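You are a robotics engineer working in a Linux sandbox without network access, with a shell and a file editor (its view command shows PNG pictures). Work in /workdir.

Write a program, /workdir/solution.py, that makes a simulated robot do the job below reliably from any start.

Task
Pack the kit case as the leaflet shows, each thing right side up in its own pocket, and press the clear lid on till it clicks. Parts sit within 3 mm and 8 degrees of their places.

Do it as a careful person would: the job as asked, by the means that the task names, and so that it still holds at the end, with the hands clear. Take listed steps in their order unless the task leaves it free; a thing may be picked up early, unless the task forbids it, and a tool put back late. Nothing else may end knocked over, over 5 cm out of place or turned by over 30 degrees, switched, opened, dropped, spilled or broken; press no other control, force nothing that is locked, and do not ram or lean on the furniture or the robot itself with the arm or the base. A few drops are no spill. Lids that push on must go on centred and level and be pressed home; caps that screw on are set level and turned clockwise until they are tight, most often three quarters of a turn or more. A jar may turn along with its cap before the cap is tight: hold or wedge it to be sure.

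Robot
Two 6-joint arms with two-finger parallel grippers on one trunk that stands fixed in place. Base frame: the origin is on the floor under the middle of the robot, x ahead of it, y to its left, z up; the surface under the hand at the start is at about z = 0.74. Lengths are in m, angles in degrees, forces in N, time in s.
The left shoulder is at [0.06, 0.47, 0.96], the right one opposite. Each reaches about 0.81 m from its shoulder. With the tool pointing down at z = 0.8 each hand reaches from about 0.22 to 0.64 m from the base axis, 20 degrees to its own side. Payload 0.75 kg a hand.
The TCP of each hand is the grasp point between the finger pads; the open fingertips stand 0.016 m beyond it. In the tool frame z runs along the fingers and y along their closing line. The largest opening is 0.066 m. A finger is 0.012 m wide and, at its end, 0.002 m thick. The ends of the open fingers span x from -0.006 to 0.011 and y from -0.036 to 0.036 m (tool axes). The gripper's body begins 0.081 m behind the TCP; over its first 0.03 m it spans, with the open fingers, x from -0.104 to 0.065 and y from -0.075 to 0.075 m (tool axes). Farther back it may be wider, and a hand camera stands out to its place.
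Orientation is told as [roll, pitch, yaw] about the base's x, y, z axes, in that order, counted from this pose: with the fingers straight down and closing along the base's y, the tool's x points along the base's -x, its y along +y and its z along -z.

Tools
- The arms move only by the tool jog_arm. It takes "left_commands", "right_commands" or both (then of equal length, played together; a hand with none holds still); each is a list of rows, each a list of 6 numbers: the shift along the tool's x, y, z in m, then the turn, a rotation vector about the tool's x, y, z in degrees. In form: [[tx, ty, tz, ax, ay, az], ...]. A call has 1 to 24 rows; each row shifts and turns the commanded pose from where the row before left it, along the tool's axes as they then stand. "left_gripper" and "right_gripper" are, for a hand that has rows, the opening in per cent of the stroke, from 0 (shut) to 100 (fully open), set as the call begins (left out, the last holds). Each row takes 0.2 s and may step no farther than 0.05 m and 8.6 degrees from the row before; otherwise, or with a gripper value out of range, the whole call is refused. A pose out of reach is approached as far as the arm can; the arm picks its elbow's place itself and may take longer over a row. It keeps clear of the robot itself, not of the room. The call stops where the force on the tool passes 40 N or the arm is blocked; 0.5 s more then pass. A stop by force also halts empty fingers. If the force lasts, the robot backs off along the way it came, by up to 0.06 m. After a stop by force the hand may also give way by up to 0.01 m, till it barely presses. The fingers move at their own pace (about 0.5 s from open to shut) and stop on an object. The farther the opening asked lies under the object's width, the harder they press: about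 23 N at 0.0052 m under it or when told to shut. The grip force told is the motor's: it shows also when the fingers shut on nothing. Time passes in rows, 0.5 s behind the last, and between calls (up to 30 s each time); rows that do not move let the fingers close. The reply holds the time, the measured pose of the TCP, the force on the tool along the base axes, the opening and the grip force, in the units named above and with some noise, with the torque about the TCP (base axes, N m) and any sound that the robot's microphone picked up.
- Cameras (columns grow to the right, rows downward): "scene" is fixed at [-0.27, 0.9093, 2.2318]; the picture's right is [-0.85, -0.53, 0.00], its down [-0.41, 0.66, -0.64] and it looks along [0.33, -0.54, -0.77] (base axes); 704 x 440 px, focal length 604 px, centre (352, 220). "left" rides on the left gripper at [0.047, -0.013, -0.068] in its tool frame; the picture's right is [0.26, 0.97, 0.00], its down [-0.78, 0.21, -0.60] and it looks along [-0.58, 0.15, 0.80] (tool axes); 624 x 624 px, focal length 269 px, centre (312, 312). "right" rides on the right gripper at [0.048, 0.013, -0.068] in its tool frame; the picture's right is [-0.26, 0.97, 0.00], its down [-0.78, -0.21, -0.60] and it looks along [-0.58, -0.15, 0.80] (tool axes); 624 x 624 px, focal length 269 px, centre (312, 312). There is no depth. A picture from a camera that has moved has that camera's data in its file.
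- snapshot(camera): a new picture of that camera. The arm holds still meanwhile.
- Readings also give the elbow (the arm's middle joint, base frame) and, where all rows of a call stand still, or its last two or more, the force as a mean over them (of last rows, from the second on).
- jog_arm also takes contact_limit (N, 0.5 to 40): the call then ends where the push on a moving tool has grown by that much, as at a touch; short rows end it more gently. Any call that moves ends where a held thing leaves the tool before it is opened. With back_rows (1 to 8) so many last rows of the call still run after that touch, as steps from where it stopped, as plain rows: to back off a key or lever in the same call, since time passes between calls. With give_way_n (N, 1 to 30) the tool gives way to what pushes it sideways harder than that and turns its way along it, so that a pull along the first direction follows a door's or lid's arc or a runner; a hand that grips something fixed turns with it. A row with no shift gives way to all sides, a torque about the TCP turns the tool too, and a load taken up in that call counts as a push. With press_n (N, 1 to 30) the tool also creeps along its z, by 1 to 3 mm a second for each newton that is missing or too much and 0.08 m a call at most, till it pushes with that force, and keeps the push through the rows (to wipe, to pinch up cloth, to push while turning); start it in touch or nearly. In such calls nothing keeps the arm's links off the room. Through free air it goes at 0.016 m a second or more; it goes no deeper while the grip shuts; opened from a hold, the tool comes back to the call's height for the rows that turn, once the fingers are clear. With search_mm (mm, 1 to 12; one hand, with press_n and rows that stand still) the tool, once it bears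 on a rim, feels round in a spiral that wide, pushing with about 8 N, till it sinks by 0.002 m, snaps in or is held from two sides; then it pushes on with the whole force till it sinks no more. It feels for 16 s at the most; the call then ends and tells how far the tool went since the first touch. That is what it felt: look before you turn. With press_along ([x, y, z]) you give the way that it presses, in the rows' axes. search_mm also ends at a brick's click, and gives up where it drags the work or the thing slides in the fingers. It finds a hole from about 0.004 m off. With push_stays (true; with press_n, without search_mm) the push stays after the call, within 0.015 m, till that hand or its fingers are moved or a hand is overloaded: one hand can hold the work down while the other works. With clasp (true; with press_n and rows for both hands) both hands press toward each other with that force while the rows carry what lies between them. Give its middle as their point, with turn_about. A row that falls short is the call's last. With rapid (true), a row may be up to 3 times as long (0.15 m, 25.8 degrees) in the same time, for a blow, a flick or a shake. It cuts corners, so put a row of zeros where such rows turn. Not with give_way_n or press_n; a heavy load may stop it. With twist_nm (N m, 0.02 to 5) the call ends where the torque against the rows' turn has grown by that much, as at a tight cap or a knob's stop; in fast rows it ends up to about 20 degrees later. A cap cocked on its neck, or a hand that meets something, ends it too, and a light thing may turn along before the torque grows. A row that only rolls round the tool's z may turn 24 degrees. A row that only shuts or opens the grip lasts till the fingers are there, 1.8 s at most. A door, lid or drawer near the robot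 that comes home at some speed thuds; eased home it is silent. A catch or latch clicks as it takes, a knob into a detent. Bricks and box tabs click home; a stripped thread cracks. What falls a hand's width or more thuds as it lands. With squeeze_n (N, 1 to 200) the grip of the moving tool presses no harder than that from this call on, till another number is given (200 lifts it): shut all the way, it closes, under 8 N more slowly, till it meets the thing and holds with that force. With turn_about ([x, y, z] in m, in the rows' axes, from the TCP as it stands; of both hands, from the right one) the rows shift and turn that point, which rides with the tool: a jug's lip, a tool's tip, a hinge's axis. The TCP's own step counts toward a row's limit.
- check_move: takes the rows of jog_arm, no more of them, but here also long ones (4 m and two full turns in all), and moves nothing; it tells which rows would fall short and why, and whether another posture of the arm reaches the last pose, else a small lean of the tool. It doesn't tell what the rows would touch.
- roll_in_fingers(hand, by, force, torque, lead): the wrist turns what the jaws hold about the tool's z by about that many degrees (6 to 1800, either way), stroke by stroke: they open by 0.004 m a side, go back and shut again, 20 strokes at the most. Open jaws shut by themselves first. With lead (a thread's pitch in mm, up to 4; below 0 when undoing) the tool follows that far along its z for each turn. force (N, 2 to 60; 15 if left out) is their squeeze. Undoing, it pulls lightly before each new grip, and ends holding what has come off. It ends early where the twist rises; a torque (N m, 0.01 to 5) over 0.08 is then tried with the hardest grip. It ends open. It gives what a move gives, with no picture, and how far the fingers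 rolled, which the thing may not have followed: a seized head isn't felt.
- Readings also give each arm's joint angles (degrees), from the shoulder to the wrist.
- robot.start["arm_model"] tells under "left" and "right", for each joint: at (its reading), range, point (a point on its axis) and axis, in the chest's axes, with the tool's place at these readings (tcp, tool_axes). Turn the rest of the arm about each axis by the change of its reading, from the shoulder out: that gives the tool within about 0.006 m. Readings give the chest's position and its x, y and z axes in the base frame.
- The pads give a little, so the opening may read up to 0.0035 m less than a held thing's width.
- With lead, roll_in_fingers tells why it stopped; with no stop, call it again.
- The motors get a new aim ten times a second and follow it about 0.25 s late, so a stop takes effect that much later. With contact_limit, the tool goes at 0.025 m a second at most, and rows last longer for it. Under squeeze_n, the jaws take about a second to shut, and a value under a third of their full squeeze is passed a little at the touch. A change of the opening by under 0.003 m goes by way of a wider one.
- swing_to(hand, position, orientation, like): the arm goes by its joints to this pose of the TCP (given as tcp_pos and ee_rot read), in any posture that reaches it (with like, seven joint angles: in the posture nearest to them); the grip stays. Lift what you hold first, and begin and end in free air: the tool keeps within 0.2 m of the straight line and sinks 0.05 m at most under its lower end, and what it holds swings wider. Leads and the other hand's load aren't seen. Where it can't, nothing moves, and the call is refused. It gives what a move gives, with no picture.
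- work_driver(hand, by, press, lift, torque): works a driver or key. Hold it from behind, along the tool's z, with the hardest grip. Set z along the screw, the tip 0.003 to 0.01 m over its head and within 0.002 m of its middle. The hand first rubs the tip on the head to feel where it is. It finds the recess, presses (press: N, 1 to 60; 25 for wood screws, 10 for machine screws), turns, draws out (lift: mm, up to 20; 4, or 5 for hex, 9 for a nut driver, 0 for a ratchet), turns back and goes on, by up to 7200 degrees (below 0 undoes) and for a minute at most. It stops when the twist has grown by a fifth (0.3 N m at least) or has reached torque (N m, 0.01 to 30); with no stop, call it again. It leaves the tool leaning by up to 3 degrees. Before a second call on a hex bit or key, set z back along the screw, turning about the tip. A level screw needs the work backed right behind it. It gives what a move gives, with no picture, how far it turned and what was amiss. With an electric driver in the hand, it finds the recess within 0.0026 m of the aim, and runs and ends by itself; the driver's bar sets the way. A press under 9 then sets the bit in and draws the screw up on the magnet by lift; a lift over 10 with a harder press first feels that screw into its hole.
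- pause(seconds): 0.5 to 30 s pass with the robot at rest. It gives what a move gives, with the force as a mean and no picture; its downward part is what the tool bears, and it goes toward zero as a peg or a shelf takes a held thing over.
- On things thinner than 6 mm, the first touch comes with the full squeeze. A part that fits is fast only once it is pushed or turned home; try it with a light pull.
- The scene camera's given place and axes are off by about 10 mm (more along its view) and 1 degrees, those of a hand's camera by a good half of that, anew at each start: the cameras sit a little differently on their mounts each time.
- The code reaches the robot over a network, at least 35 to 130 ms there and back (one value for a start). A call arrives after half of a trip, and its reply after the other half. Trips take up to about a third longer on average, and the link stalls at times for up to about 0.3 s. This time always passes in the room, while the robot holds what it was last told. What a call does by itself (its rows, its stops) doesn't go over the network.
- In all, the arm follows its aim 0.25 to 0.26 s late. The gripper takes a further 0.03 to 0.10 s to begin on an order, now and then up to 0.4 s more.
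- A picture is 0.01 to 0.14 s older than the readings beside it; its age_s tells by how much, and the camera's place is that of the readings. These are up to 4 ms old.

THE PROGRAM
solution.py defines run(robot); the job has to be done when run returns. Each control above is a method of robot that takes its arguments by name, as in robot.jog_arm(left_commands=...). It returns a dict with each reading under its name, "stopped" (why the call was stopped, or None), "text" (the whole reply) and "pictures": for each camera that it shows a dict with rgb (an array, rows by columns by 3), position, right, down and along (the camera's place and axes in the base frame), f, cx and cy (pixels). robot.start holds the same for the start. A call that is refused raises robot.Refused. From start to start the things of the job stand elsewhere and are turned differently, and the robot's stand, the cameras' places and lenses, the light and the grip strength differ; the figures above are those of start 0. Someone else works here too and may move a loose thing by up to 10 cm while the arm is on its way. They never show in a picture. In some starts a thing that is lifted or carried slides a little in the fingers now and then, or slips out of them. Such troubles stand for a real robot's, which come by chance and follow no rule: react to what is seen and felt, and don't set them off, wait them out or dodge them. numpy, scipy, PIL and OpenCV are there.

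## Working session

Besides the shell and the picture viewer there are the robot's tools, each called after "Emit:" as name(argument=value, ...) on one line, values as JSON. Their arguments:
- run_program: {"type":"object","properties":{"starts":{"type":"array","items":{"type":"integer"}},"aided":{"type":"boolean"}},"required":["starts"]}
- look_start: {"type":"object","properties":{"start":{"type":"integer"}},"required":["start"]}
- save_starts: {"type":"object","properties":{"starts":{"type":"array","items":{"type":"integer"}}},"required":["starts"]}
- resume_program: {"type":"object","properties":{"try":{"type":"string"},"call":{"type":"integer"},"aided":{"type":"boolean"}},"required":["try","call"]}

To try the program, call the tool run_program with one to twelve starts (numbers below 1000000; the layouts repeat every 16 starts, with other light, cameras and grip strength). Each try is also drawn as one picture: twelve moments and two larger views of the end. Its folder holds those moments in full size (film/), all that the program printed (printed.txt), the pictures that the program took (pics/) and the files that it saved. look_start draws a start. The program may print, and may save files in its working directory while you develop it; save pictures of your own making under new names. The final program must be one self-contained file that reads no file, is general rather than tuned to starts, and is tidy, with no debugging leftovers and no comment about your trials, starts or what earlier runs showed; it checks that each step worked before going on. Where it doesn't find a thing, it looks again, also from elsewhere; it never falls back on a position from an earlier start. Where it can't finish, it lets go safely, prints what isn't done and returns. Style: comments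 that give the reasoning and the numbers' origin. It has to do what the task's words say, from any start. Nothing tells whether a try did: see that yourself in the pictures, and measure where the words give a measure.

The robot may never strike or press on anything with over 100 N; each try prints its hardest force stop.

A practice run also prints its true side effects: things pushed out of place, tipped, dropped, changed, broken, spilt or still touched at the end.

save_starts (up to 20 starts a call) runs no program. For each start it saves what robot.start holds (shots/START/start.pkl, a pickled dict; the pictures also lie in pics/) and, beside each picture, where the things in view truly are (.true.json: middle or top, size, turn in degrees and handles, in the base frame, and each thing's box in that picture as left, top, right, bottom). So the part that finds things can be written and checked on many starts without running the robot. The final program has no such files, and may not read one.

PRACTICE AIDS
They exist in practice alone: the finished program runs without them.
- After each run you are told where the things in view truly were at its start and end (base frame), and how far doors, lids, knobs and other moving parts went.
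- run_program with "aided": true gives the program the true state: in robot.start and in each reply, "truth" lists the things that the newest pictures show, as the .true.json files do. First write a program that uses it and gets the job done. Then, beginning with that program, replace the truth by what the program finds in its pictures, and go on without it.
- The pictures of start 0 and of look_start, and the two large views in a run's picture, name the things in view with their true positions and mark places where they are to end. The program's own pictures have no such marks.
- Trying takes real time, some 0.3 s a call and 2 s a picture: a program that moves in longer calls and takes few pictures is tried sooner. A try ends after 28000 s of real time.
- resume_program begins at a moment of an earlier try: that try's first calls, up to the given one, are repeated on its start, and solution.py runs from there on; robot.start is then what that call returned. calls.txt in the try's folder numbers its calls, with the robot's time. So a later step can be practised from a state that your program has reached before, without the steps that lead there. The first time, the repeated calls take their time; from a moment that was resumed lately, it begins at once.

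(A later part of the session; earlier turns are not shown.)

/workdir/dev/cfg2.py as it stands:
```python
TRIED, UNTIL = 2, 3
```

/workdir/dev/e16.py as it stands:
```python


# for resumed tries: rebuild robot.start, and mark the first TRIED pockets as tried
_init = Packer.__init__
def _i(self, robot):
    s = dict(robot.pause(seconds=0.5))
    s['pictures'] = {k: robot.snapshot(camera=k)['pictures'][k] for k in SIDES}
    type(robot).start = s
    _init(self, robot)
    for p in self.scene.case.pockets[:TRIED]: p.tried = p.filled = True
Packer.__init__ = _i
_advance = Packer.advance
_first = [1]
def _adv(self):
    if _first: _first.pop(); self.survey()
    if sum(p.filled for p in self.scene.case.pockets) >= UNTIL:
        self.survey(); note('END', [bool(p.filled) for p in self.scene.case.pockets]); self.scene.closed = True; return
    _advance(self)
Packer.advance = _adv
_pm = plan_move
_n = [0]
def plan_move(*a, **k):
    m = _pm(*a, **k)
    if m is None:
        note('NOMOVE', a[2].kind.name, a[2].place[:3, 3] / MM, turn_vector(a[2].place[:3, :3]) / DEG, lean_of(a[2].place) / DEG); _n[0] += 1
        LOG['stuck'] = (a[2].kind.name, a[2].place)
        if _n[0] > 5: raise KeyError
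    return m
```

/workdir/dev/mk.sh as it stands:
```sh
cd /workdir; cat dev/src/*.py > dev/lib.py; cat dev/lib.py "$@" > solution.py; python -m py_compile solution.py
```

```bash
cd /workdir && cat > dev/t82.py <<'E'
import glob,re,sys,numpy as np
R=[]
for f in sorted(glob.glob('/workdir/runs/0[3-9]*/notes.txt')):
    if int(f.split('/')[-2][:3])<int(sys.argv[1]): continue
    T=open(f).read().split('\n');J=None
    for i,l in enumerate(T):
        if l.startswith('   move'): J=list(map(float,re.findall(r'\[(.*?)\]',l)[-1].split()))
        if l.startswith('   eased'):
            ex=float(l.split()[1]);z1=float(re.findall(r'\[(.*?)\]',l)[0].split()[2]);z0=float(re.findall(r'\[(.*?)\]',T[i-1])[0].split()[2])
            R.append((ex,z1-z0,J[1],J[2],-z1))
R=np.array(R);o=R[:,1]-R[:,0];print(len(R),'excess',np.percentile(R[:,0],[5,50,95]),'overshoot',np.percentile(o,[0,5,25,50,75,90,95,100]).round(1),'moved',np.percentile(R[:,1],[0,5,25,50,75,90,95,100]).round(1))
for a,b in((0,40),(40,50),(50,60),(60,70)):
    m=(R[:,2]>=a)&(R[:,2]<b)
    if m.any(): print('shoulder',a,b,m.sum(),np.percentile(o[m],[0,25,50,75,90,100]).round(1),'final',np.percentile(R[m,4],[0,10,50]))
E
python dev/t82.py 33
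```

```text
119 excess [0.67  1.52  2.563] overshoot [-4.5 -2.1 -1.2 -0.5  0.4  1.7  2.3  4.4] moved [-2.7 -0.2  0.4  1.   1.8  2.8  3.9  6.1]
shoulder 0 40 17 [-2.  -0.7 -0.3  0.1  0.3  0.5] final [6.   6.26 9.9 ]
shoulder 40 50 22 [-1.9 -1.2 -0.5  0.4  1.5  2.3] final [4.7  6.71 8.  ]
shoulder 50 60 39 [-3.9 -1.4 -0.8 -0.   0.9  2.8] final [3.3  5.64 8.8 ]
shoulder 60 70 41 [-4.5 -1.2 -0.3  1.2  2.3  4.4] final [1.2 5.2 7.1]
```

```bash
cd /workdir && sh dev/mk.sh dev/rec.py dev/cfg2.py dev/e16.py dev/e8.py
```

```text
(no output)
```

Emit:
resume_program(try="039_start2008", call=190, aided=true)

```text
start 2008: the program ran to its end; ended at 757 s after 260 calls; force stops 0; side effects: none; picture: runs/047_start2008/film.png
truly, at the start (base frame, m): kit case middle [0.475, -0.044, 0.751], turned -88.0 degrees; red switch box middle [0.311, -0.128, 0.751], turned -72.0 degrees; brown switch box middle [0.354, -0.477, 0.751], turned 12.0 degrees; blue switch box middle [0.606, -0.178, 0.751], turned 99.0 degrees; white controller pack middle [0.42, -0.223, 0.751], turned 18.0 degrees; white controller pack middle [0.34, -0.333, 0.751], turned 56.0 degrees; purple ball middle [0.565, 0.162, 0.757], turned 53.0 degrees; black ball seat middle [0.451, 0.383, 0.751], turned -177.0 degrees; cable tin middle [0.723, 0.245, 0.752], turned 124.0 degrees; tenting leg middle [0.616, 0.211, 0.757], turned 130.0 degrees; tenting leg middle [0.5, 0.325, 0.757], turned 110.0 degrees; tenting leg middle [0.604, 0.031, 0.757], turned 34.0 degrees; tenting leg middle [0.288, 0.305, 0.757], turned -160.0 degrees; brass knob middle [0.388, 0.296, 0.751], turned 109.0 degrees; brass knob middle [0.492, 0.274, 0.751], turned -162.0 degrees; screw vial middle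 [0.442, 0.265, 0.76], turned -132.0 degrees
truly, at the end (base frame, m): kit case middle [0.475, -0.044, 0.751], turned -88.0 degrees; blue switch box middle [0.538, -0.128, 0.761], turned 91.0 degrees; white controller pack middle [0.42, -0.223, 0.751], turned 18.0 degrees; white controller pack middle [0.34, -0.333, 0.751], turned 56.0 degrees; purple ball middle [0.565, 0.162, 0.757], turned 53.0 degrees; black ball seat middle [0.451, 0.383, 0.751], turned -177.0 degrees; cable tin middle [0.723, 0.245, 0.752], turned 124.0 degrees; tenting leg middle [0.616, 0.211, 0.757], turned 130.0 degrees; tenting leg middle [0.5, 0.325, 0.757], turned 110.0 degrees; tenting leg middle [0.604, 0.031, 0.757], turned 34.0 degrees; tenting leg middle [0.288, 0.305, 0.757], turned -160.0 degrees; brass knob middle [0.492, 0.274, 0.751], turned -162.0 degrees; lube pot middle [0.445, 0.139, 0.754], turned 15.0 degrees; clear lid middle [0.585, -0.371, 0.775], turned 170.0 degrees; orange plug middle [0.318, -0.549, 0.746], turned -2.0 degrees; green plug middle [0.368, -0.549, 0.746], turned -2.0 degrees
```

```bash
cd /workdir && cp dev/final_039.py solution.py; grep -v "   line\|calibration\|   sight" runs/047_start2008/notes.txt | cut -c1-190 | head -60
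```

```text
   pocket brown switch box False 0.06 0.20 0.25 0.57 [0.2 -2.9 -5.0]
   stock [('brown switch box', 1)]
found 15 True True
find_case 2379 0.86
   pocket brown switch box False 0.08 0.16 0.23 0.54 [0.5 1.6 7.8]
   stock [('brown switch box', 1)]
   fallen brown switch box [58, 59, 60, 61] [534.0 -8.0 774.0] [537.4 -35.1 768.0] lean 35.33 close 0.74 top [1.0 0.3 1.0] merit 0.74 other 0.63
   righting 14.00 17.48 0.92 0.00 to lean 0.00 tilt -20.00 span 20.00
brown switch box right tilt -19 lean 35 cost 18.40 relay [544.0 -34.8] t 552.30
   off [0.8 0.4 1.0] held 64 70 0.33 [-1.0 -0.4 -0.0] [0.1 -0.0 0.5] gap 22.20
   righting 14.00 0.00 1.04 0.00 to lean 0.00 tilt -20.88 span 20.00
   move 1.04 [570.0 -540.0] J [-9.0 36.3 97.9 5.1 27.5 -18.7]
   down [5.2 -1.8 3.8] [0.4 1.6 0.1]
find_case 2335 0.91
   pocket brown switch box False 0.00 0.00 0.44 0.45 [0.2 -0.4 3.0]
   stock []
brown switch box right tilt -25 lean 0 cost 5.06  [574.0 -545.4] t 644.40
   off [1.5 -0.1 1.0] held 84 55 0.90 [-0.1 -0.2 0.2] [-0.1 -0.1 0.3] gap 18.70
   move 3.10 False J [34.7 65.0 39.8 21.4 65.5 -70.3]
   hand 85 54 0.95 [-0.1 0.0 0.1 0.2] | 0.96 [-0.2 0.0 0.2 0.2] gap 18.70
   case 85 182 0.94 [0.3 -0.4 0.3] [0.1 0.0 -0.0]
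   hand 86 44 0.96 [-0.1 0.0 0.2 0.2] | 0.97 [-0.2 0.0 0.3 0.2] gap 18.70
   case 86 264 0.91 [-0.0 -0.0 0.3] [0.0 0.0 0.0]
   sink [0.2 0.6 -3.4] [-14.3, -9.3, -0.8] inside 6.00
   bear 0 [-0.3 0.9 -7.5] [-6.7, -3.8, 8.4]
   hand 87 40 0.98 [0.1 0.0 0.1 0.2] | 0.98 [0.1 0.0 0.1 0.2] gap 18.70
   ATTEMPT brown switch box 0 0 5.45
   deep [1.4 -0.8 -5.5] 7.42
   spare 14.00
   case 88 186 0.93 [0.4 -0.0 0.4] [0.1 0.0 -0.1]
   check 88 81 0.90 0.85 [0.1 -0.5 0.4] [0.1 -0.3 0.3]
blue switch box right tilt -15 lean 0 cost 8.79  [612.2 -171.8] t 680.40
   off [-0.2 0.2 0.2] held 91 65 0.73 [-0.3 -0.4 0.5] [0.2 0.1 -0.4] gap 18.70
   move 1.36 False J [31.5 57.7 52.2 12.4 65.7 -71.3]
   hand 92 65 0.57 [-0.2 0.1 0.4 0.1] | 0.82 [-0.5 0.2 1.6 -0.2] gap 18.70
   SLID
   case 92 167 0.87 [-0.2 -0.1 0.1] [-0.0 0.0 -0.1]
   hand 93 55 0.74 [-0.2 0.1 0.2 0.3] | 0.74 [-0.7 0.1 0.3 -0.2] gap 18.70
   case 93 240 0.78 [0.1 0.1 0.2] [0.0 -0.1 -0.0]
   sink [-0.1 0.5 -3.2] [-8.8, -3.9, -2.5] inside 5.20
   bear 0 [-0.5 0.4 -6.7] [2.3, 1.1, 6.7]
   hand 94 54 0.84 [0.2 -0.0 -0.2 -0.4] | 0.91 [0.2 0.0 -0.4 -1.2] gap 18.70
   ATTEMPT blue switch box 0 0 4.76
   deep [0.9 -0.6 -4.8] 6.68
   spare 14.00
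   case 95 190 0.86 [0.0 0.1 0.5] [0.1 -0.1 0.0]
   check 95 93 0.99 0.81 [-0.1 0.1 -0.8] [-0.2 0.9 -0.1]
find_case 2430 0.85
   stock []
END [True, True, True, False, False, False, False, False, False, False, False, False, False, False, False, False]
DONE 756.50 723.20
```

View /workdir/runs/047_start2008/film.png

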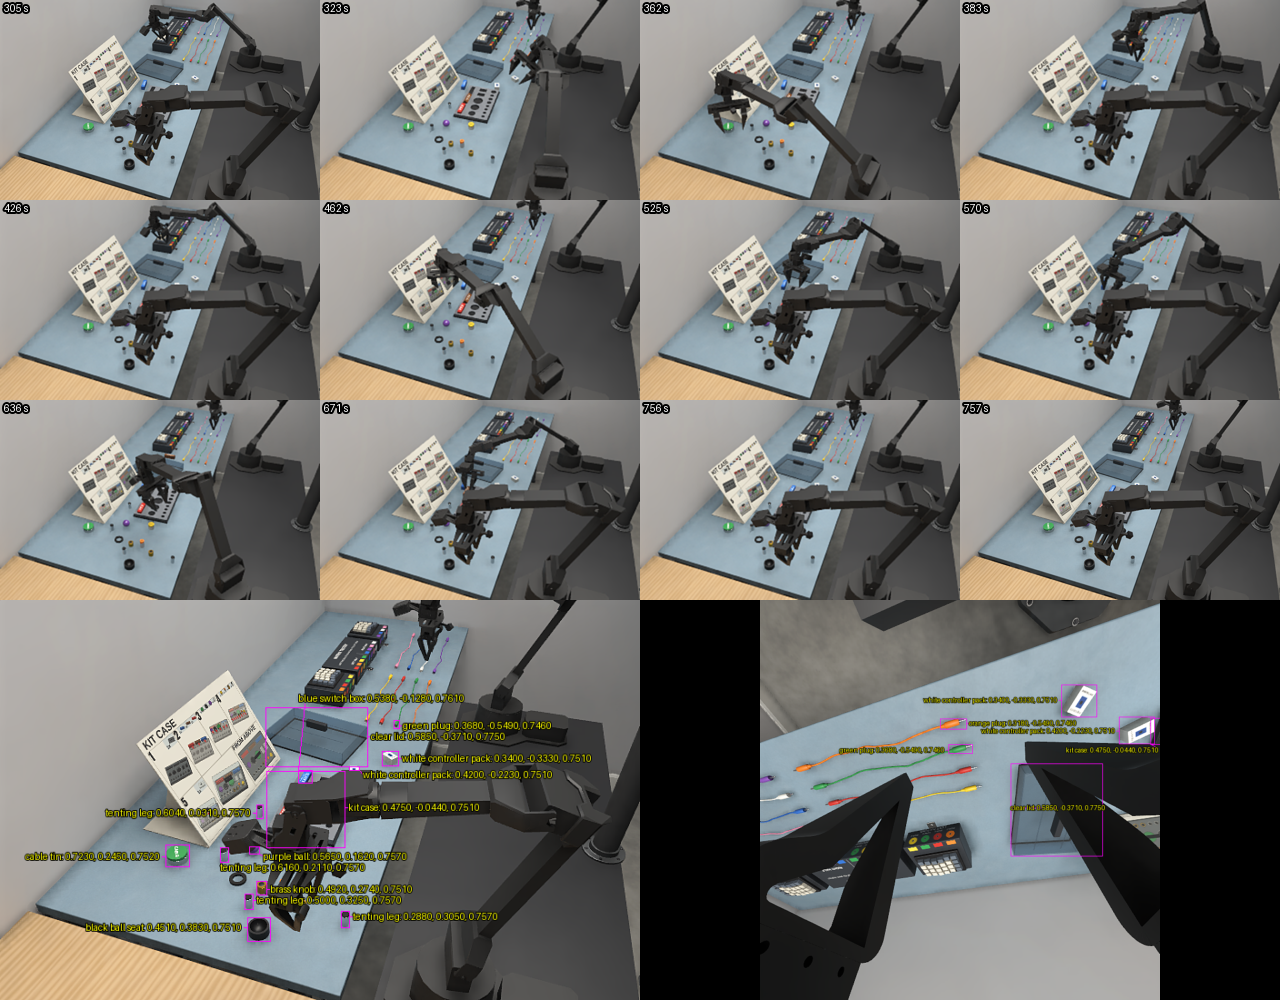

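```bash
cd /workdir; ls dev | head -150 | tr '\n' ' '; echo; wc -l dev/src/*; cat dev/mk.sh dev/final.sh; ls runs 2>/dev/null | tail -5; ls
```

```text
all18.sh arm.py cal0.py calls.sh cfg.py cfg2.py data e10.py e11.py e12.py e13.py e14.py e15.py e16.py e2.py e3.py e4.py e5.py e6.py e7.py e8.py e9.py ed.py ends.py final.sh final_031.py final_034.py final_039.py ins.py kin.py lay.py ld.py lib.py mk.sh plot.py rec.py sheet.py solution_022.py src src_v1 src_v2 src_v3 src_v4 src_v5 src_v6 src_v7 src_v8 sum.py t1.py t10.py t11.py t12.py t13.py t14.py t15.py t16.py t17.py t18.py t19.py t2.py t20.py t21.py t22.py t23.py t24.py t25.py t26.py t27.py t28.py t29.py t3.py t30.py t31.py t32.py t33.py t34.py t35.py t36.py t37.py t38.py t39.py t4.py t40.py t41.py t42.py t43.py t44.py t45.py t45b.py t46.py t47.py t48.py t49.py t5.py t50.py t51.py t52.py t53.py t54.py t55.py t56.py t57.py t58.py t59.py t6.py t60.py t61.py t62.py t63.py t64.py t65.py t66.py t67.py t68.py t69.py t7.py t70.py t71.py t72.py t73.py t74.py t75.py t76.py t77.py t78.py t79.py t8.py t80.py t81.py t82.py t9.py unused.py 
   202 dev/src/10_base.py
   176 dev/src/20_arm.py
   186 dev/src/30_view.py
   175 dev/src/40_case.py
   281 dev/src/50_parts.py
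   118 dev/src/55_fallen.py
   244 dev/src/60_scene.py
   290 dev/src/70_plan.py
   225 dev/src/80_robot.py
   479 dev/src/90_job.py
  2376 total
cd /workdir; cat dev/src/*.py > dev/lib.py; cat dev/lib.py "$@" > solution.py; python -m py_compile solution.py
cd /workdir; cat dev/src/*.py | grep -v '# dev$' > solution.py; python -m py_compile solution.py; wc -l solution.py
044_start2008
045_start2011
046_start2003
046_start2010
047_start2008
__pycache__
dev
pics
runs
shots
solution.py
start0
```

```bash
cd /workdir; diff -r dev/src_v8 dev/src | head -500
```

```text
diff -r dev/src_v8/30_view.py dev/src/30_view.py
84a85,87
> # The least contrast that counts as an edge: in general, under the lamps' glare on the lid, and on
> # a leg's polished shaft, which mirrors what is round it. The pictures' grain makes about 0.01.
> PLAIN, GLARED, MIRRORED = 0.06, 0.04, 0.025
154c157
<     def __init__(self, views, masks, outline_from, guess, doubt, reaches, least_contrast=0.06):
---
>     def __init__(self, views, masks, outline_from, guess, doubt, reaches, least_contrast=PLAIN):
diff -r dev/src_v8/40_case.py dev/src/40_case.py
98a99,104
>     def packed_outline(self, eye):
>         """The same, with the packed parts as they show from eye: a full case has little else to be known by."""
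>         parts = [(pocket.content, part_outline(pocket.kind, carry(inverse(pocket.content), [eye])[0]))
>                  for pocket in self.pockets if pocket.filled]
>         return np.vstack([self.outline()] + [moved(place, edges[edges[:, 2] > POCKET_DEPTH]) for place, edges in parts])
> 
diff -r dev/src_v8/50_parts.py dev/src/50_parts.py
68c68
< def fit_part(kind, views, masks, guess, doubt, reaches, sunk=0.0):
---
> def fit_part(kind, views, masks, guess, doubt, reaches, sunk=0.0, contrast=PLAIN):
74c74
<     return Fit(views, masks, shown, guess, doubt, reaches)
---
>     return Fit(views, masks, shown, guess, doubt, reaches, contrast)
77c77
< def best_fit(kind, views, masks, guess, doubt, shifts, sunk=0.0):
---
> def best_fit(kind, views, masks, guess, doubt, shifts, sunk=0.0, contrast=PLAIN):
82,83c82,83
<     fits = (fit_part(kind, views, masks, guess @ pose(shift), doubt, (7, 5, 3, 2, 2), sunk) for shift in shifts)
<     return max(fits, key=merit)
---
>     return max((fit_part(kind, views, masks, guess @ pose(shift), doubt, (7, 5, 3, 2, 2), sunk, contrast)
>                 for shift in shifts), key=merit)
diff -r dev/src_v8/70_plan.py dev/src/70_plan.py
182c182,184
<     for spare in (SPARE_AT_PICK, SPARE_AT_PICK / 2):
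---
>     # Failing a square grasp, the pads meet a block rolled and square it up, as one that is wedged in a pocket's mouth.
>     rolled = [(SPARE_AT_PICK, (-24, -12, 12, 24))] * (not kind.round)
>     for spare, rolls in [(SPARE_AT_PICK, (0,)), (SPARE_AT_PICK / 2, (0,))] + rolled:
187c189
<             start, turns = best_turns(arms, terrain, kind, part.place, grasps, spare)
---
>             start, turns = best_turns(arms, terrain, kind, part.place, grasps, spare, rolls=rolls)
diff -r dev/src_v8/80_robot.py dev/src/80_robot.py
66c66
<     def travel(self, arm, goal):
---
>     def travel(self, arm, goal, within=25 * MM):
72c72
<         if np.linalg.norm(arm.tool[:3, 3] - goal[:3, 3]) > 25 * MM:
---
>         if np.linalg.norm(arm.tool[:3, 3] - goal[:3, 3]) > within:
167c167
<         """Has a close look at whatever may be a part of that kind that does not stand on the table."""
---
>         """For a part that does not stand on the table, looks closely where the hand last was, then at all like it."""
175c175,176
<         for lead in leads(kind, views, traces(views), scene.ground / (1 + (away / 0.25) ** 2), 4):
---
>         likely = scene.ground / (1 + (away / 0.25) ** 2)
>         for lead in [np.r_[self.last_place, FOAM_TOP]] + leads(kind, views, traces(views), likely, 4):
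202c203,204
<             self.travel(arm, tools[good[(np.linalg.norm(eyes[good] - wanted, axis=1) + 0.01 * turning).argmin()]])
---
>             best = good[(np.linalg.norm(eyes[good] - wanted, axis=1) + 0.01 * turning).argmin()]
>             self.travel(arm, tools[best], np.inf)  # a picture from short of the place serves as well
206a209
>         """Where it stands, the case shows 0.6 of its outline or more; a wrong place 0.38 at most."""
208d210
<         outline, before = case.outline(), case.place
211,213c213,214
<             case.place = levelled(place, FOAM_TOP)
<             masks = [view.without(self.scene.packed_bodies(), 2) for view in views]
<             return Fit(views, masks, lambda eye: outline, case.place, ON_TABLE, (5, 3, 2, 2))
---
>             shown = steep_views(views, [view.open for view in views], place[:3, 3])
>             return Fit(*shown, case.packed_outline, levelled(place, FOAM_TOP), ON_TABLE, (5, 3, 2, 2))
217,219c218,222
<         if fit.share < 0.5:
<             guesses = [found.place for found in map(case.search, views) if found]
<             fit = max([fit] + [fit_at(guess) for guess in guesses], key=lambda fit: fit.hits)
---
>         if fit.share < 0.5:  # it may have been moved, by 10 cm at most; the leaflet's picture of it is farther off
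>             guesses = [found.place for found in map(case.search, views)
>                        if found and np.linalg.norm((found.place - case.place)[:2, 3]) < 0.13]
>             guesses += list(case.place @ pose(grid(*[(-7, 0, 7)] * 2, 0)))
>             fit = max([fit] + [fit_at(guess) for guess in guesses], key=lambda fit: fit.share)
221c224,225
<         case.place = levelled(fit.place, FOAM_TOP) if fit.share > 0.33 else before
---
>         if fit.share > 0.45:
>             case.place = levelled(fit.place, FOAM_TOP)
diff -r dev/src_v8/90_job.py dev/src/90_job.py
52c52,54
<         fit = fit_part(kind, *shown, expected, np.r_[[0.3 * MM] * 3, 0.2 * DEG, 0.4 * DEG, yaw][order], (2, 2), sunk)
---
>         contrast = MIRRORED if kind is LEG and self.missed else PLAIN
>         doubt = np.r_[[0.3 * MM] * 3, 0.2 * DEG, 0.4 * DEG, yaw][order]
>         fit = fit_part(kind, *shown, expected, doubt, (2, 2), sunk, contrast)
56c58
<         slid = max((best_fit(kind, *shown, guess, doubt, grid(0, 0, (-6, -3, 0, 3)), sunk)
---
>         slid = max((best_fit(kind, *shown, guess, doubt, grid(0, 0, (-6, -3, 0, 3)), sunk, contrast)
179c181
<         hold.arm.hold = None
---
>         hold.arm.hold, self.last_place = None, hold.arm.tool[:2, 3]
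213,221c215,216
<         own = case.outline()
< 
<         def outline(eye):
<             """Under the lid no pocket is open, but the packed parts show through it."""
<             parts = [(pocket.content, part_outline(pocket.kind, carry(inverse(pocket.content), [eye])[0]))
<                      for pocket in case.pockets if through_lid]
<             return np.vstack([own] + [moved(place, edges[edges[:, 2] > POCKET_DEPTH]) for place, edges in parts])
< 
<         hidden = [] if through_lid else self.scene.bodies()
---
>         own, hidden = case.outline(), [] if through_lid else self.scene.bodies()
>         outline, contrast = (case.packed_outline, GLARED) if through_lid else (lambda eye: own, PLAIN)
224c219
<         fit = Fit(views, masks, outline, case.place, doubt, COARSE)
---
>         fit = Fit(views, masks, outline, case.place, doubt, COARSE, contrast)
226c221
<             fit = max([fit] + [Fit(views, masks, outline, case.place @ pose(shift), doubt, COARSE)
---
>             fit = max([fit] + [Fit(views, masks, outline, case.place @ pose(shift), doubt, COARSE, contrast)
239c234
<         up to 3 mm deep, as the foam and the arm give.
---
>         up to 3 mm deep, as the foam and the arm give; a leg, which also turns on the pads, up to 6.
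256c251
<             inside = np.clip(sink_depth(kind, hold.tool_at(in_case)) - MM, LEAST_DEPTH, 6 * MM)
---
>             inside = np.clip(sink_depth(kind, hold.tool_at(in_case)) - MM, LEAST_DEPTH, (7.5 if kind is LEG else 6) * MM)
275a271,297
>     def lower_in(self, hold, leave, pocket):
>         """Takes a part as deep into its pocket as the fingertips allow.
> 
>         Far out, a joint that breaks loose over the last millimetres may throw the foot out again.
>         Then the part goes in anew, and stays at the depth where it comes to rest.
>         """
>         for first in (True, False, False):
>             mouth = self.enter(hold, pocket.place @ leave)
>             deepest = sink_depth(hold.kind, hold.tool_at(leave))
>             if first and hold.depth_in(mouth) < deepest - 2 * MM:
>                 hold.arm.go(hold.tool_at(raised(mouth, -deepest)), 0.004, free=False)
>             note('   deep', difference(mouth, hold.place)[:3] / MM, deepest / MM)  # dev
>             # Fingertips that bear on the foam would drag the case as they part, and stay against the part.
>             wanted = max(deepest - MM, LEAST_DEPTH + MM)
>             excess = hold.depth_in(mouth) - wanted  # dev
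>             if first and hold.depth_in(mouth) > wanted + 0.5 * MM:
>                 hold.sink(mouth, wanted)
>                 note('   eased', excess / MM, difference(mouth, hold.place)[:3] / MM)  # dev
>             for _ in range(2):
>                 if 0 < hold.depth_in(mouth) < LEAST_DEPTH - 0.5 * MM:  # the joints have sprung back too far
>                     hold.sink(mouth, wanted)
>                     note('   RESUNK', difference(mouth, hold.place)[:3] / MM, wanted / MM)  # dev
>             if hold.depth_in(mouth) >= LEAST_DEPTH - 0.5 * MM:
>                 return
>             note('   OUT AGAIN', difference(mouth, hold.place)[:3] / MM)  # dev
>         raise Trouble(f"the {hold.kind.name} does not stay in its pocket")
> 
280,294c302
<         mouth = self.enter(hold, pocket.place @ leave)
<         deepest = sink_depth(kind, hold.tool_at(leave))
<         if hold.depth_in(mouth) < deepest - 2 * MM:
<             arm.go(hold.tool_at(raised(mouth, -deepest)), 0.004, free=False)
<         note('   deep', difference(mouth, hold.place)[:3] / MM, deepest / MM)  # dev
<         # Fingertips that bear on the foam would drag the case as they part, and stay against the part.
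<         wanted = max(deepest - MM, LEAST_DEPTH + MM)
<         excess = hold.depth_in(mouth) - wanted  # dev
<         if hold.depth_in(mouth) > wanted + 0.5 * MM:
<             hold.sink(mouth, wanted)
<             note('   eased', excess / MM, difference(mouth, hold.place)[:3] / MM)  # dev
<         for _ in range(2):
<             if hold.depth_in(mouth) < LEAST_DEPTH - 0.5 * MM:  # the joints have sprung back too far
<                 hold.sink(mouth, wanted)
<                 note('   RESUNK', difference(mouth, hold.place)[:3] / MM, wanted / MM)  # dev
---
>         self.lower_in(hold, leave, pocket)
```

```bash
cd /workdir; cat dev/src/90_job.py
```

```text
# ---------------------------------------------------------------- a part in the fingers

class Hold:
    """A part in an arm's fingers; grip is its pose in the tool's frame."""

    def __init__(self, arm, part, grip):
        self.arm, self.kind, self.upright, self.grip = arm, part.kind, part.upright, grip
        self.span = span(part.kind, inverse(grip))
        self.seated_grip = grip  # as it was when the part last came to rest in the fingers
        self.missed = False      # whether a push has missed the pocket

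    @property
    def place(self):
        return self.arm.tool @ self.grip

    @property
    def firm(self):
        """Whether the fingers stand as far apart as the part is wide; the pads give 1.5 mm."""
        return abs(self.arm.gap + 1.5 * MM - self.span) < 4 * MM

    @property
    def sizes(self):
        return np.r_[TRAY, LID_HEIGHT] if self.kind is LID else self.kind.sizes

    @property
    def extent(self):
        """Points all through the box that it fills, in tool axes."""
        steps = [np.linspace(0, size, int(size / 0.02) + 2) / MM for size in self.sizes]
        return carry(self.grip, grid(*steps) - self.sizes * [0.5, 0.5, 0])

    def hides(self, view):
        place = view.tool @ self.grip
        return dark_lid_bodies(place) if self.kind is LID else [carry(place, body_points(self.kind))]

    def tool_at(self, place):
        return place @ inverse(self.grip)

    def measure(self, view, sunk=0.0):
        """Sees how the part lies in the fingers, leaving out so much of its foot as is sunk.

        It settles by 0.3 mm; if more, its weight or a push has slid it down or up. A push that
        misses the pocket may also turn it far on the pads.
        """
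        if not self.firm:
            raise Trouble(f"the {self.kind.name} has slipped out")
        if not self.upright:
            return  # it is only being set down, and will be looked at there
        kind, shown, expected = self.kind, ([view], [view.open]), view.tool @ self.seated_grip
        yaw, order = 0.3 * DEG * (not kind.round), pad_order(inverse(self.grip))
        contrast = MIRRORED if kind is LEG and self.missed else PLAIN
        doubt = np.r_[[0.3 * MM] * 3, 0.2 * DEG, 0.4 * DEG, yaw][order]
        fit = fit_part(kind, *shown, expected, doubt, (2, 2), sunk, contrast)
        pads, doubt = pose([0, 0, grip_height(kind)]), np.r_[MM, 0.1 * MM, 3 * MM, 0.3 * DEG, 4 * DEG, yaw][order]
        leans = [0, -7, 7, -14, 14, -21, 21] if self.missed and not sunk else [0]
        turns = pose(rotation=turn(np.outer(leans, [0, DEG, 0])[:, order[:3]]))
        slid = max((best_fit(kind, *shown, guess, doubt, grid(0, 0, (-6, -3, 0, 3)), sunk, contrast)
                    for guess in expected @ pads @ turns @ inverse(pads)), key=lambda fit: fit.closeness)
        a, b = difference(expected, fit.place), difference(expected, slid.place)  # dev
        note('   hand', view.index, fit.seen, fit.closeness, np.r_[a[:3] / MM, a[4] / DEG], '|', slid.closeness, np.r_[b[:3] / MM, b[4] / DEG], 'gap', self.arm.gap / MM)  # dev
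        if slid.closeness > fit.closeness + 0.2:
            note('   SLID')  # dev
            fit, self.seated_grip = slid, inverse(view.tool) @ slid.place
        self.grip = inverse(view.tool) @ fit.place

    def line_up(self, mouth):
        """Sets the wrist so that the shoulder alone, sinking, takes the foot through the mouth.

        The wrist's short lever places the part to 0.5 mm; shoulder and elbow come to rest 1 to
        3 mm off. On an arc of one joint it does not matter where that joint comes to rest.
        """
        arm = self.arm
        joints = [1, 3, 4] if self.kind.round else [1, 3, 4, 5]
        levers = np.array([0, 0, 0, 0.17, 0.2, self.sizes[0] / 2])
        for _ in range(3):
            q = arm.joints

            def miss(values):
                q[joints] = values
                return difference(mouth, arm.true_pose(q) @ self.grip)[[0, 1, 2, 5]][:len(joints)] / MM

            q[joints] = least_squares(miss, q[joints], method="lm").x
            change = np.clip(q - arm.joints, -4 * DEG, 4 * DEG)
            note('   line', (change * levers / MM)[3:], (self.place[2, 3] - mouth[2, 3]) / MM)  # dev
            off = np.abs(change) * levers
            if np.linalg.norm(off) < 0.7 * MM:
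                break
            arm.follow([arm.joints + change * (off > 0.2 * MM)])

    def depth_in(self, mouth):
        return -difference(mouth, self.place)[2]

    def sink(self, mouth, depth):
        """Takes the foot to a depth in the mouth by the shoulder alone."""
        arm, drop = self.arm, depth - self.depth_in(mouth)
        change = np.eye(6)[1] * drop / np.linalg.norm((self.place[:3, 3] - SHOULDER[arm.side])[:2])
        arm.follow([arm.joints + change * share for share in (0.4, 0.7, 1)], free=False)

    def bear(self, aim, lead, radius=0.0):
        """The shoulder leans on the foot while the wrist takes it over the aim, or once round it.

        lead is how far the foot would sink if free; blocked, each millimetre pushes with 0.8 N.
        """
        arm, q = self.arm, self.arm.joints
        if arm.command is None:
            arm.anchor()
        middle, width = arm.dead_band(q)
        _, axes, points = chain(arm.side, q)
        slopes = np.cross(axes, self.place[:3, 3] - points)
        angles = np.arange(11) * 45 * DEG
        around = np.c_[np.cos(angles), np.sin(angles), 0 * angles] * np.c_[[0.7] + [1] * 8 + [0.5, 0]]
        off = np.r_[(aim - self.place)[:2, 3], 0 if self.kind.round else difference(self.place, aim)[5]]
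        path = off + (radius * around if radius else np.zeros((3, 3)))
        wrist = np.linalg.solve(np.c_[slopes[3:, :2], axes[3:, 2]].T, path.T).T
        commands = np.tile(backward(arm.side, arm.command), (len(wrist), 1))
        commands[:, 1] = q[1] + middle[1] + width[1] - lead / slopes[1, 2]
        ways = np.sign(np.diff(wrist, axis=0, prepend=0) if radius else wrist) * [1, 1, 0]
        ways[-1] = 0
        commands[:, 3:] = q[3:] + middle[3:] + wrist + ways * width[3:]
        arm.send(commands)


# ---------------------------------------------------------------- the job

class Packer(Bench):
    def sight(self, part, views):
        """Corrects a loose part's place from close views of it."""
        kind, axes = part.kind, part.place[:3, :3]
        masks = [view.without([] if part.fallen else self.scene.bodies([part]), 2) for view in views]
        lean = 3 * DEG * (lean_of(part.place) > DEG)
        doubt = np.r_[ON_TABLE[:3] @ np.abs(axes), [lean, lean, ON_TABLE[5]] @ np.abs(axes) * [1, 1, not kind.round]]
        fit = best_fit(kind, views, masks, part.place, doubt, grid(*[(-4, 0, 4)] * 2, 0) @ axes)
        d = difference(part.place, fit.place)  # dev
        note('   sight', views[-1].index, fit.hits, fit.share, d[:3] / MM, d[3:] / DEG)  # dev
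        # A part that is there shows 0.6 of its outline or more; a leg, whose shaft mirrors the mat,
        # or the lid over the case, only 0.42.
        if fit.share < (0.5 if len(views) == 1 and kind not in (LEG, LID) else 0.35):
            self.scene.refuted.append(part)
            raise Trouble(f"the {kind.name} is not as it was")
        part.place = fit.place

    def take(self, move, part):
        arm, kind, self.last_place = move.arm, part.kind, part.place[:2, 3]

        def wanted():
            return part.place @ move.take @ move.grasp

        self.travel(arm, raised(wanted(), part.points[:, 2].max() - carry(wanted(), [PAD])[0, 2] + 22 * MM))
        views = [look(arm)]
        self.sight(part, views)
        for _ in range(2):
            arm.reach(wanted(), 2 * MM, opening(kind, move.grasp, move.spare))
            views.append(look(arm))
            self.sight(part, views)
            off = (arm.tool - wanted())[:3, 3]
            if abs(off[2]) < 1.5 * MM and np.linalg.norm(off) < 3 * MM:
                break
        arm.set_gap(0)
        # Closing squares the part up between the pads, but leaves its place along them.
        view = look(arm)
        guess = view.tool @ small_move(difference(view.tool, wanted()) * [1, 0, 1, 0, 1, 0]) @ inverse(move.grasp)
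        doubt, order = np.r_[MM, MM, 0.3 * MM, 0.5 * DEG, 0.3 * DEG, DEG * (not kind.round)], pad_order(move.grasp)
        fit = best_fit(kind, [view], [view.open], guess, doubt[order], grid((-2, 0, 2), 0, 0)[:, order[:3]])
        d = difference(guess, fit.place)  # dev
        note('   off', off[:3] / MM, 'held', view.index, fit.seen, fit.closeness, d[:3] / MM, d[3:] / DEG, 'gap', arm.gap / MM)  # dev
        hold = Hold(arm, part, inverse(view.tool) @ fit.place)
        if not hold.firm:
            raise Trouble(f"the fingers did not get the {kind.name}")
        arm.hold = hold
        self.scene.forget(part)

    def bring(self, hold, place):
        self.travel(hold.arm, hold.tool_at(place))
        view = look(hold.arm)
        hold.measure(view)
        return view

    def let_go(self, hold, spare):
        hold.arm.set_gap(min(hold.span + spare, FULL_GAP))
        hold.arm.hold, self.last_place = None, hold.arm.tool[:2, 3]
        hold.arm.go(raised(hold.arm.tool, HOVER))

    def set_down(self, hold, place):
        arm, kind = hold.arm, hold.kind
        view = self.bring(hold, raised(place, 0.025))
        if hold.upright:
            around = carry(place, rectangle(*hold.sizes[:2] + 10 * MM, 0, 3 * MM)[:, :3])
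            hidden = hold.hides(view) + self.scene.bodies(lid_height=LID_HEIGHT) + [self.scene.case_body()]
            mat = view.pick(view.painted(dimmed(MAT, 0.5)), around, view.without(hidden, 3))
            note('   spot', view.index, len(mat), mat.mean())  # dev
            if len(mat) > 10 and mat.mean() < 0.25:
                self.scene.failed_spots.append(place[:2, 3])
                raise Trouble(f"the spot for the {kind.name} is not free")

        def off():
            return middle_of(kind, hold.place) - middle_of(kind, place)

        arm.go(hold.tool_at(raised(place, -MM)), 0.008, free=False)
        for _ in range(2):
            if off()[2] > 1.5 * MM:
                arm.go(raised(arm.tool, -2 * MM - off()[2]), free=False)
        note('   down', off() / MM, difference(place, hold.place)[3:] / DEG)  # dev
        if off()[2] > 6 * MM:
            self.scene.failed_spots.append(place[:2, 3])
            raise Trouble(f"something is under the {kind.name}")
        arm.relax()
        turned = about_z(turn_vector((hold.place @ inverse(place))[:3, :3])[2]) @ place[:3, :3]
        self.scene.note(Part(kind, round_middle(kind, middle_of(kind, place) + off() * [1, 1, 0], turned)))
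        self.let_go(hold, SPARE_AT_PICK)

    def sight_case(self, views, hold=None):
        """The case's pose as close views show it."""
        case, through_lid = self.scene.case, bool(hold) and hold.kind is LID
        own, hidden = case.outline(), [] if through_lid else self.scene.bodies()
        outline, contrast = (case.packed_outline, GLARED) if through_lid else (lambda eye: own, PLAIN)
        masks = [view.without(hidden + (hold.hides(view) if hold else []), 3) for view in views]
        doubt = [3 * MM, 3 * MM, MM, 0.3 * DEG, 0.3 * DEG, DEG]
        fit = Fit(views, masks, outline, case.place, doubt, COARSE, contrast)
        if fit.share < 0.45:  # it may have been nudged
            fit = max([fit] + [Fit(views, masks, outline, case.place @ pose(shift), doubt, COARSE, contrast)
                               for shift in grid(*[(-6, 0, 6)] * 2, 0)], key=lambda fit: fit.hits)
        d = difference(case.place, fit.place)  # dev
        note('   case', views[-1].index, fit.hits, fit.share, d[:3] / MM, d[3:] / DEG)  # dev
        if fit.share < 0.33:
            raise Trouble("the case is not where it was")
        case.place = levelled(fit.place, FOAM_TOP)
        return fit.place

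    def enter(self, hold, in_case):
        """Brings the foot well into a mouth, given in the case's frame; returns the mouth as last seen.

        The bevels guide a foot in from 2 mm off under a push of 5 to 10 N. On the lip a foot reads
        up to 3 mm deep, as the foam and the arm give; a leg, which also turns on the pads, up to 6.
        """
        arm, kind = hold.arm, hold.kind
        for shift in [(0, 0, 0), (0, 0, 0), (2, 0, 0), (-2, 0, 0), (0, 2, 0), (0, -2, 0)]:
            attempt = hold.__dict__['attempt'] = hold.__dict__.get('attempt', -1) + 1  # dev
            views = [self.bring(hold, raised(self.scene.case.place @ in_case, 0.04))]
            mouth = self.sight_case(views, hold) @ in_case
            for _ in range(3):
                off = difference(raised(mouth, 5 * MM), hold.place)
                if abs(off[2]) > 2.5 * MM or np.linalg.norm(off[:2]) > 3 * MM:
                    arm.go(hold.tool_at(raised(mouth, 5 * MM)))
            views.append(look(arm))
            hold.measure(views[-1], 2 * MM)  # so near, the foot's edge is not told from the pocket's
            if lean_of(inverse(mouth) @ hold.place) > 3 * DEG:  # it has turned in the fingers
                arm.go(hold.tool_at(raised(mouth, 5 * MM)))
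            mouth = self.sight_case(views, hold) @ in_case
            aim = mouth @ pose(np.multiply(shift, MM))
            inside = np.clip(sink_depth(kind, hold.tool_at(in_case)) - MM, LEAST_DEPTH, (7.5 if kind is LEG else 6) * MM)
            hold.line_up(aim)
            hold.sink(mouth, 4 * MM)
            note('   sink', difference(mouth, hold.place)[:3] / MM, arm.reply[arm.side + '_force'], 'inside', inside / MM)  # dev
            stage = -1  # dev
            for lead, radius in ((6, 0), (7, 0), (6, 1.5), (13, 0)):
                if hold.depth_in(mouth) < inside:
                    hold.bear(aim, lead * MM, radius * MM)
                    stage += 1  # dev
                    note('   bear', stage, difference(mouth, hold.place)[:3] / MM, arm.reply[arm.side + '_force'])  # dev
            if hold.depth_in(mouth) >= inside:
                pressed = arm.tool
                arm.relax()
                hold.measure(look(arm), max(hold.depth_in(mouth), 0) + 2 * MM)
                note('   ATTEMPT', kind.name, attempt, stage, hold.depth_in(mouth) / MM)  # dev
                if -difference(mouth, pressed @ hold.grip)[2] >= inside - 1.5 * MM:  # else it only slid up
                    return mouth
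            hold.missed = True
        raise Trouble(f"the {kind.name} does not go in")

    def lower_in(self, hold, leave, pocket):
        """Takes a part as deep into its pocket as the fingertips allow.

        Far out, a joint that breaks loose over the last millimetres may throw the foot out again.
        Then the part goes in anew, and stays at the depth where it comes to rest.
        """
        for first in (True, False, False):
            mouth = self.enter(hold, pocket.place @ leave)
            deepest = sink_depth(hold.kind, hold.tool_at(leave))
            if first and hold.depth_in(mouth) < deepest - 2 * MM:
                hold.arm.go(hold.tool_at(raised(mouth, -deepest)), 0.004, free=False)
            note('   deep', difference(mouth, hold.place)[:3] / MM, deepest / MM)  # dev
            # Fingertips that bear on the foam would drag the case as they part, and stay against the part.
            wanted = max(deepest - MM, LEAST_DEPTH + MM)
            excess = hold.depth_in(mouth) - wanted  # dev
            if first and hold.depth_in(mouth) > wanted + 0.5 * MM:
                hold.sink(mouth, wanted)
                note('   eased', excess / MM, difference(mouth, hold.place)[:3] / MM)  # dev
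            for _ in range(2):
                if 0 < hold.depth_in(mouth) < LEAST_DEPTH - 0.5 * MM:  # the joints have sprung back too far
                    hold.sink(mouth, wanted)
                    note('   RESUNK', difference(mouth, hold.place)[:3] / MM, wanted / MM)  # dev
            if hold.depth_in(mouth) >= LEAST_DEPTH - 0.5 * MM:
                return
            note('   OUT AGAIN', difference(mouth, hold.place)[:3] / MM)  # dev
        raise Trouble(f"the {hold.kind.name} does not stay in its pocket")

    def insert(self, hold, leave, pocket):
        """Sets a part in its pocket and has a look at it; returns whether that look leaves no doubt."""
        arm, kind = hold.arm, hold.kind
        pocket.tried = True
        self.lower_in(hold, leave, pocket)
        # The hand rises a few millimetres askew, so it opens as wide as the neighbours allow.
        terrain = self.scene.terrain()
        spares = [spare for spare in np.linspace(SPARE_AT_RELEASE, SPARE_AT_PICK, 4)
                  if terrain.crowding(carry(raised(arm.tool, 3 * MM), gripper_points(hold.span + spare))) < 1]
        note('   spare', max(spares, default=SPARE_AT_RELEASE) / MM)  # dev
        pocket.filled = True
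        self.let_go(hold, max(spares, default=SPARE_AT_RELEASE))
        view = look(arm)
        seat = self.sight_case([view]) @ raised(pocket.place, -POCKET_DEPTH)
        shown = [view], [view.without(self.scene.bodies([pocket]), 2)]
        doubt = [1.5 * MM, 1.5 * MM, 0.5 * MM, 0.5 * DEG, 0.5 * DEG, 2 * DEG * (not kind.round)]
        fit = fit_part(kind, *shown, seat, doubt, FINE, POCKET_DEPTH)
        d = difference(seat, fit.place)  # dev
        note('   check', view.index, fit.seen, fit.share, fit.closeness, d[:3] / MM, d[3:] / DEG)  # dev
        pocket.filled = fit.share > 0.5 and np.linalg.norm(difference(seat, fit.place)[:3]) < 2.5 * MM
        if not pocket.filled:
            raise Trouble(f"the {kind.name} does not seem to sit in its pocket")
        return fit.share > 0.8  # from this one side, a part that is wedged in the mouth may still show 0.75

    def put_lid_on(self, hold, leave):
        """Sets the lid round the foam and presses till it clicks, which takes 8 to 15 N."""
        arm = hold.arm
        arm.sounds = ""
        try:
            self.enter(hold, leave)
            for force in (8, 13, 18, 25):
                if "snap" not in arm.sounds:
                    arm.command = None
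                    arm.call(arm.robot.jog_arm, **{arm.side + "_commands": [[0] * 6] * 10}, press_n=force,
                             press_along=(-arm.tool[2, :3]).tolist())
                    note('   press', force, arm.reply[arm.side + '_force'], arm.sounds)  # dev
        except Trouble:
            if "snap" not in arm.sounds:
                raise
            # A stop may have backed the hand off, with the shut case hanging from it.
            note('   AFTER CLICK', difference(self.scene.goal(LID), hold.place)[:3] / MM)  # dev
            arm.go(raised(arm.tool, min(TRAY_RIM - hold.place[2, 3], 0)), 0.008, free=False)
        if "snap" not in arm.sounds:
            raise Trouble("the lid does not click")
        arm.relax()
        self.scene.closed = True
        self.scene.note(Part(LID, self.scene.goal(LID)))
        self.let_go(hold, SPARE_AT_PICK)
        look(arm)  # dev

    def back_off(self):
        """Lifts the working hand clear. It keeps a part that it holds well, and lets go of all else."""
        arm = self.working
        if arm is not None:
            arm.relax()
            if arm.hold:
                self.last_place = arm.tool[:2, 3]
            if not (arm.hold and arm.hold.firm):
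                self.scene.lid_lost |= bool(arm.hold) and arm.hold.kind is LID
                arm.hold = None
                arm.set_gap(min(arm.gap + 10 * MM, FULL_GAP))
            arm.go(raised(arm.tool, 0.04 + 0.04 * self.scene.lid_lost))

    def park(self):
        """Sets what is held down on a free spot, if there is one."""
        move = self.hold and plan_move(list(self.arms.values()), self.scene, self.hold, direct=False)
        if move:
            note('   park', move.cost, move.spot[:2, 3] / MM)  # dev
            self.set_down(self.hold, move.spot @ move.leave)

    def recover(self):
        """Takes stock, with an empty hand if it can: a new grasp is a better one, and nothing falls on the way."""
        self.back_off()
        try:
            self.park()
        except Trouble:
            self.back_off()
        self.survey()

    def choose(self):
        """The part to take next, and how: the leaflet's next, unless another has to be moved first."""
        scene, arms = self.scene, list(self.arms.values())
        kind = scene.next_kind
        for part in scene.loose:
            if part.fallen or (part.kind not in (kind, RING) and soon_hemmed_in(arms, scene, part)):
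                move = plan_move(arms, scene, part, direct=part.kind is kind)
                if move:
                    return move, part
        parts = [part for part in scene.loose + [scene.lid] if part and part.kind is kind]
        plans = [(move, part) for part in parts for move in [plan_move(arms, scene, part)] if move]
        if plans:
            return min(plans, key=lambda plan: plan[0].cost)
        for part in parts:
            near = sorted((other for other in scene.loose if other is not part and other.kind is not RING),
                          key=lambda other: np.linalg.norm((other.place - part.place)[:2, 3]))[:3]
            for group in [group for size in (1, 2, 3) for group in combinations(near, size)]:
                for other in group if can_be_taken(arms, scene, part, list(group)) else []:
                    move = plan_move(arms, scene, other, direct=False)
                    if move:
                        return move, other
        raise Trouble(f"no {kind.name} is in {'reach' if parts else 'sight'}")

    def advance(self):
        """Does the next step of the leaflet, or takes a part a stage nearer to its place."""
        scene = self.scene
        if self.hold is None:
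            move, part = self.choose()
            note(part.kind.name, move.arm.side, 'tilt', round(np.arcsin((part.place @ move.take @ move.grasp)[2, 0]) / DEG), 'lean', round(lean_of(part.place) / DEG), 'cost', move.cost, 'relay' * (move.spot is not None), part.place[:2, 3] / MM, 't', max(a.reply['time'] for a in self.arms.values()))  # dev
            self.take(move, part)
        hold = self.hold
        move = plan_move(list(self.arms.values()), scene, hold, direct=hold.kind is scene.next_kind)
        if move is None:
            raise Trouble(f"there is no place in reach for the {hold.kind.name}")
        note('   move', move.cost, move.spot is not None and move.spot[:2, 3] / MM, 'J', move.arm.joints_for(hold.tool_at((scene.goal(hold.kind) if move.spot is None else move.spot) @ move.leave)) / DEG)  # dev
        if move.spot is not None:
            self.set_down(hold, move.spot @ move.leave)
            if not hold.upright and lean_of(move.spot) < DEG:
                self.survey()  # shows whether the right end has come up
        elif hold.kind is LID:
            self.put_lid_on(hold, move.leave)
        elif not self.insert(hold, move.leave, scene.next_pocket(hold.kind)) or scene.next_kind is LID:
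            self.survey()  # all must be right before more is packed round it, or the lid locks it in

    def pack(self):
        """Works through the leaflet; after any trouble it takes stock and goes on from what it finds."""
        for last in (False, False, True):
            try:
                self.scene.take_stock(self.calibrate())
                break
            except SNAGS as trouble:
                note('TROUBLE', trouble, '' if isinstance(trouble, Trouble) else traceback.format_exc())  # dev
                if last:
                    raise
                print(f"Beginning again, because {trouble}.")
        note('found', len(self.scene.loose), self.scene.lid is not None, self.scene.leaflet is not None)  # dev
        moves, troubles, unsure = Counter(), Counter(), False
        while not self.scene.closed:
            step = sum(pocket.filled for pocket in self.scene.case.pockets)
            moves[step] += 1
            try:
                if unsure:
                    self.recover()
                    unsure = False
                self.advance()
            except SNAGS as trouble:
                note('TROUBLE', trouble, '' if isinstance(trouble, Trouble) else traceback.format_exc())  # dev
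                dump()  # dev
                troubles[step] += 1
                unsure = True
                if troubles[step] > 6:
                    raise
                print(f"Taking stock again, because {trouble}.")
            if moves[step] > 20:
                raise Trouble("the work does not get on")

    def put_aside(self):
        """Parks what is still held; failing that, lowers it where it is till it touches."""
        self.back_off()
        self.park()
        if self.hold:
            arm = self.hold.arm
            drop = self.scene.terrain().headroom(carry(arm.tool, self.hold.extent))
            arm.go(raised(arm.tool, -max(drop, 0)), 0.008, free=False)
            self.let_go(self.hold, SPARE_AT_PICK)


def run(robot):
    packer = Packer(robot)
    steps = [packer.rest]
    try:
        packer.pack()
    except SNAGS as trouble:
        unpacked = [pocket.kind.name for pocket in packer.scene.case.pockets if not pocket.filled]
        print(f"Stopped because {trouble}. Not done: {', '.join(unpacked + ['the lid'])}.")
        steps.insert(0, packer.put_aside)
    for step in steps:
        try:
            step()
        except SNAGS as trouble:
            print(f"While clearing the hands, {trouble}.")
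    if packer.scene.closed:
        print("All parts are seen in their pockets, and the lid has clicked.")
```

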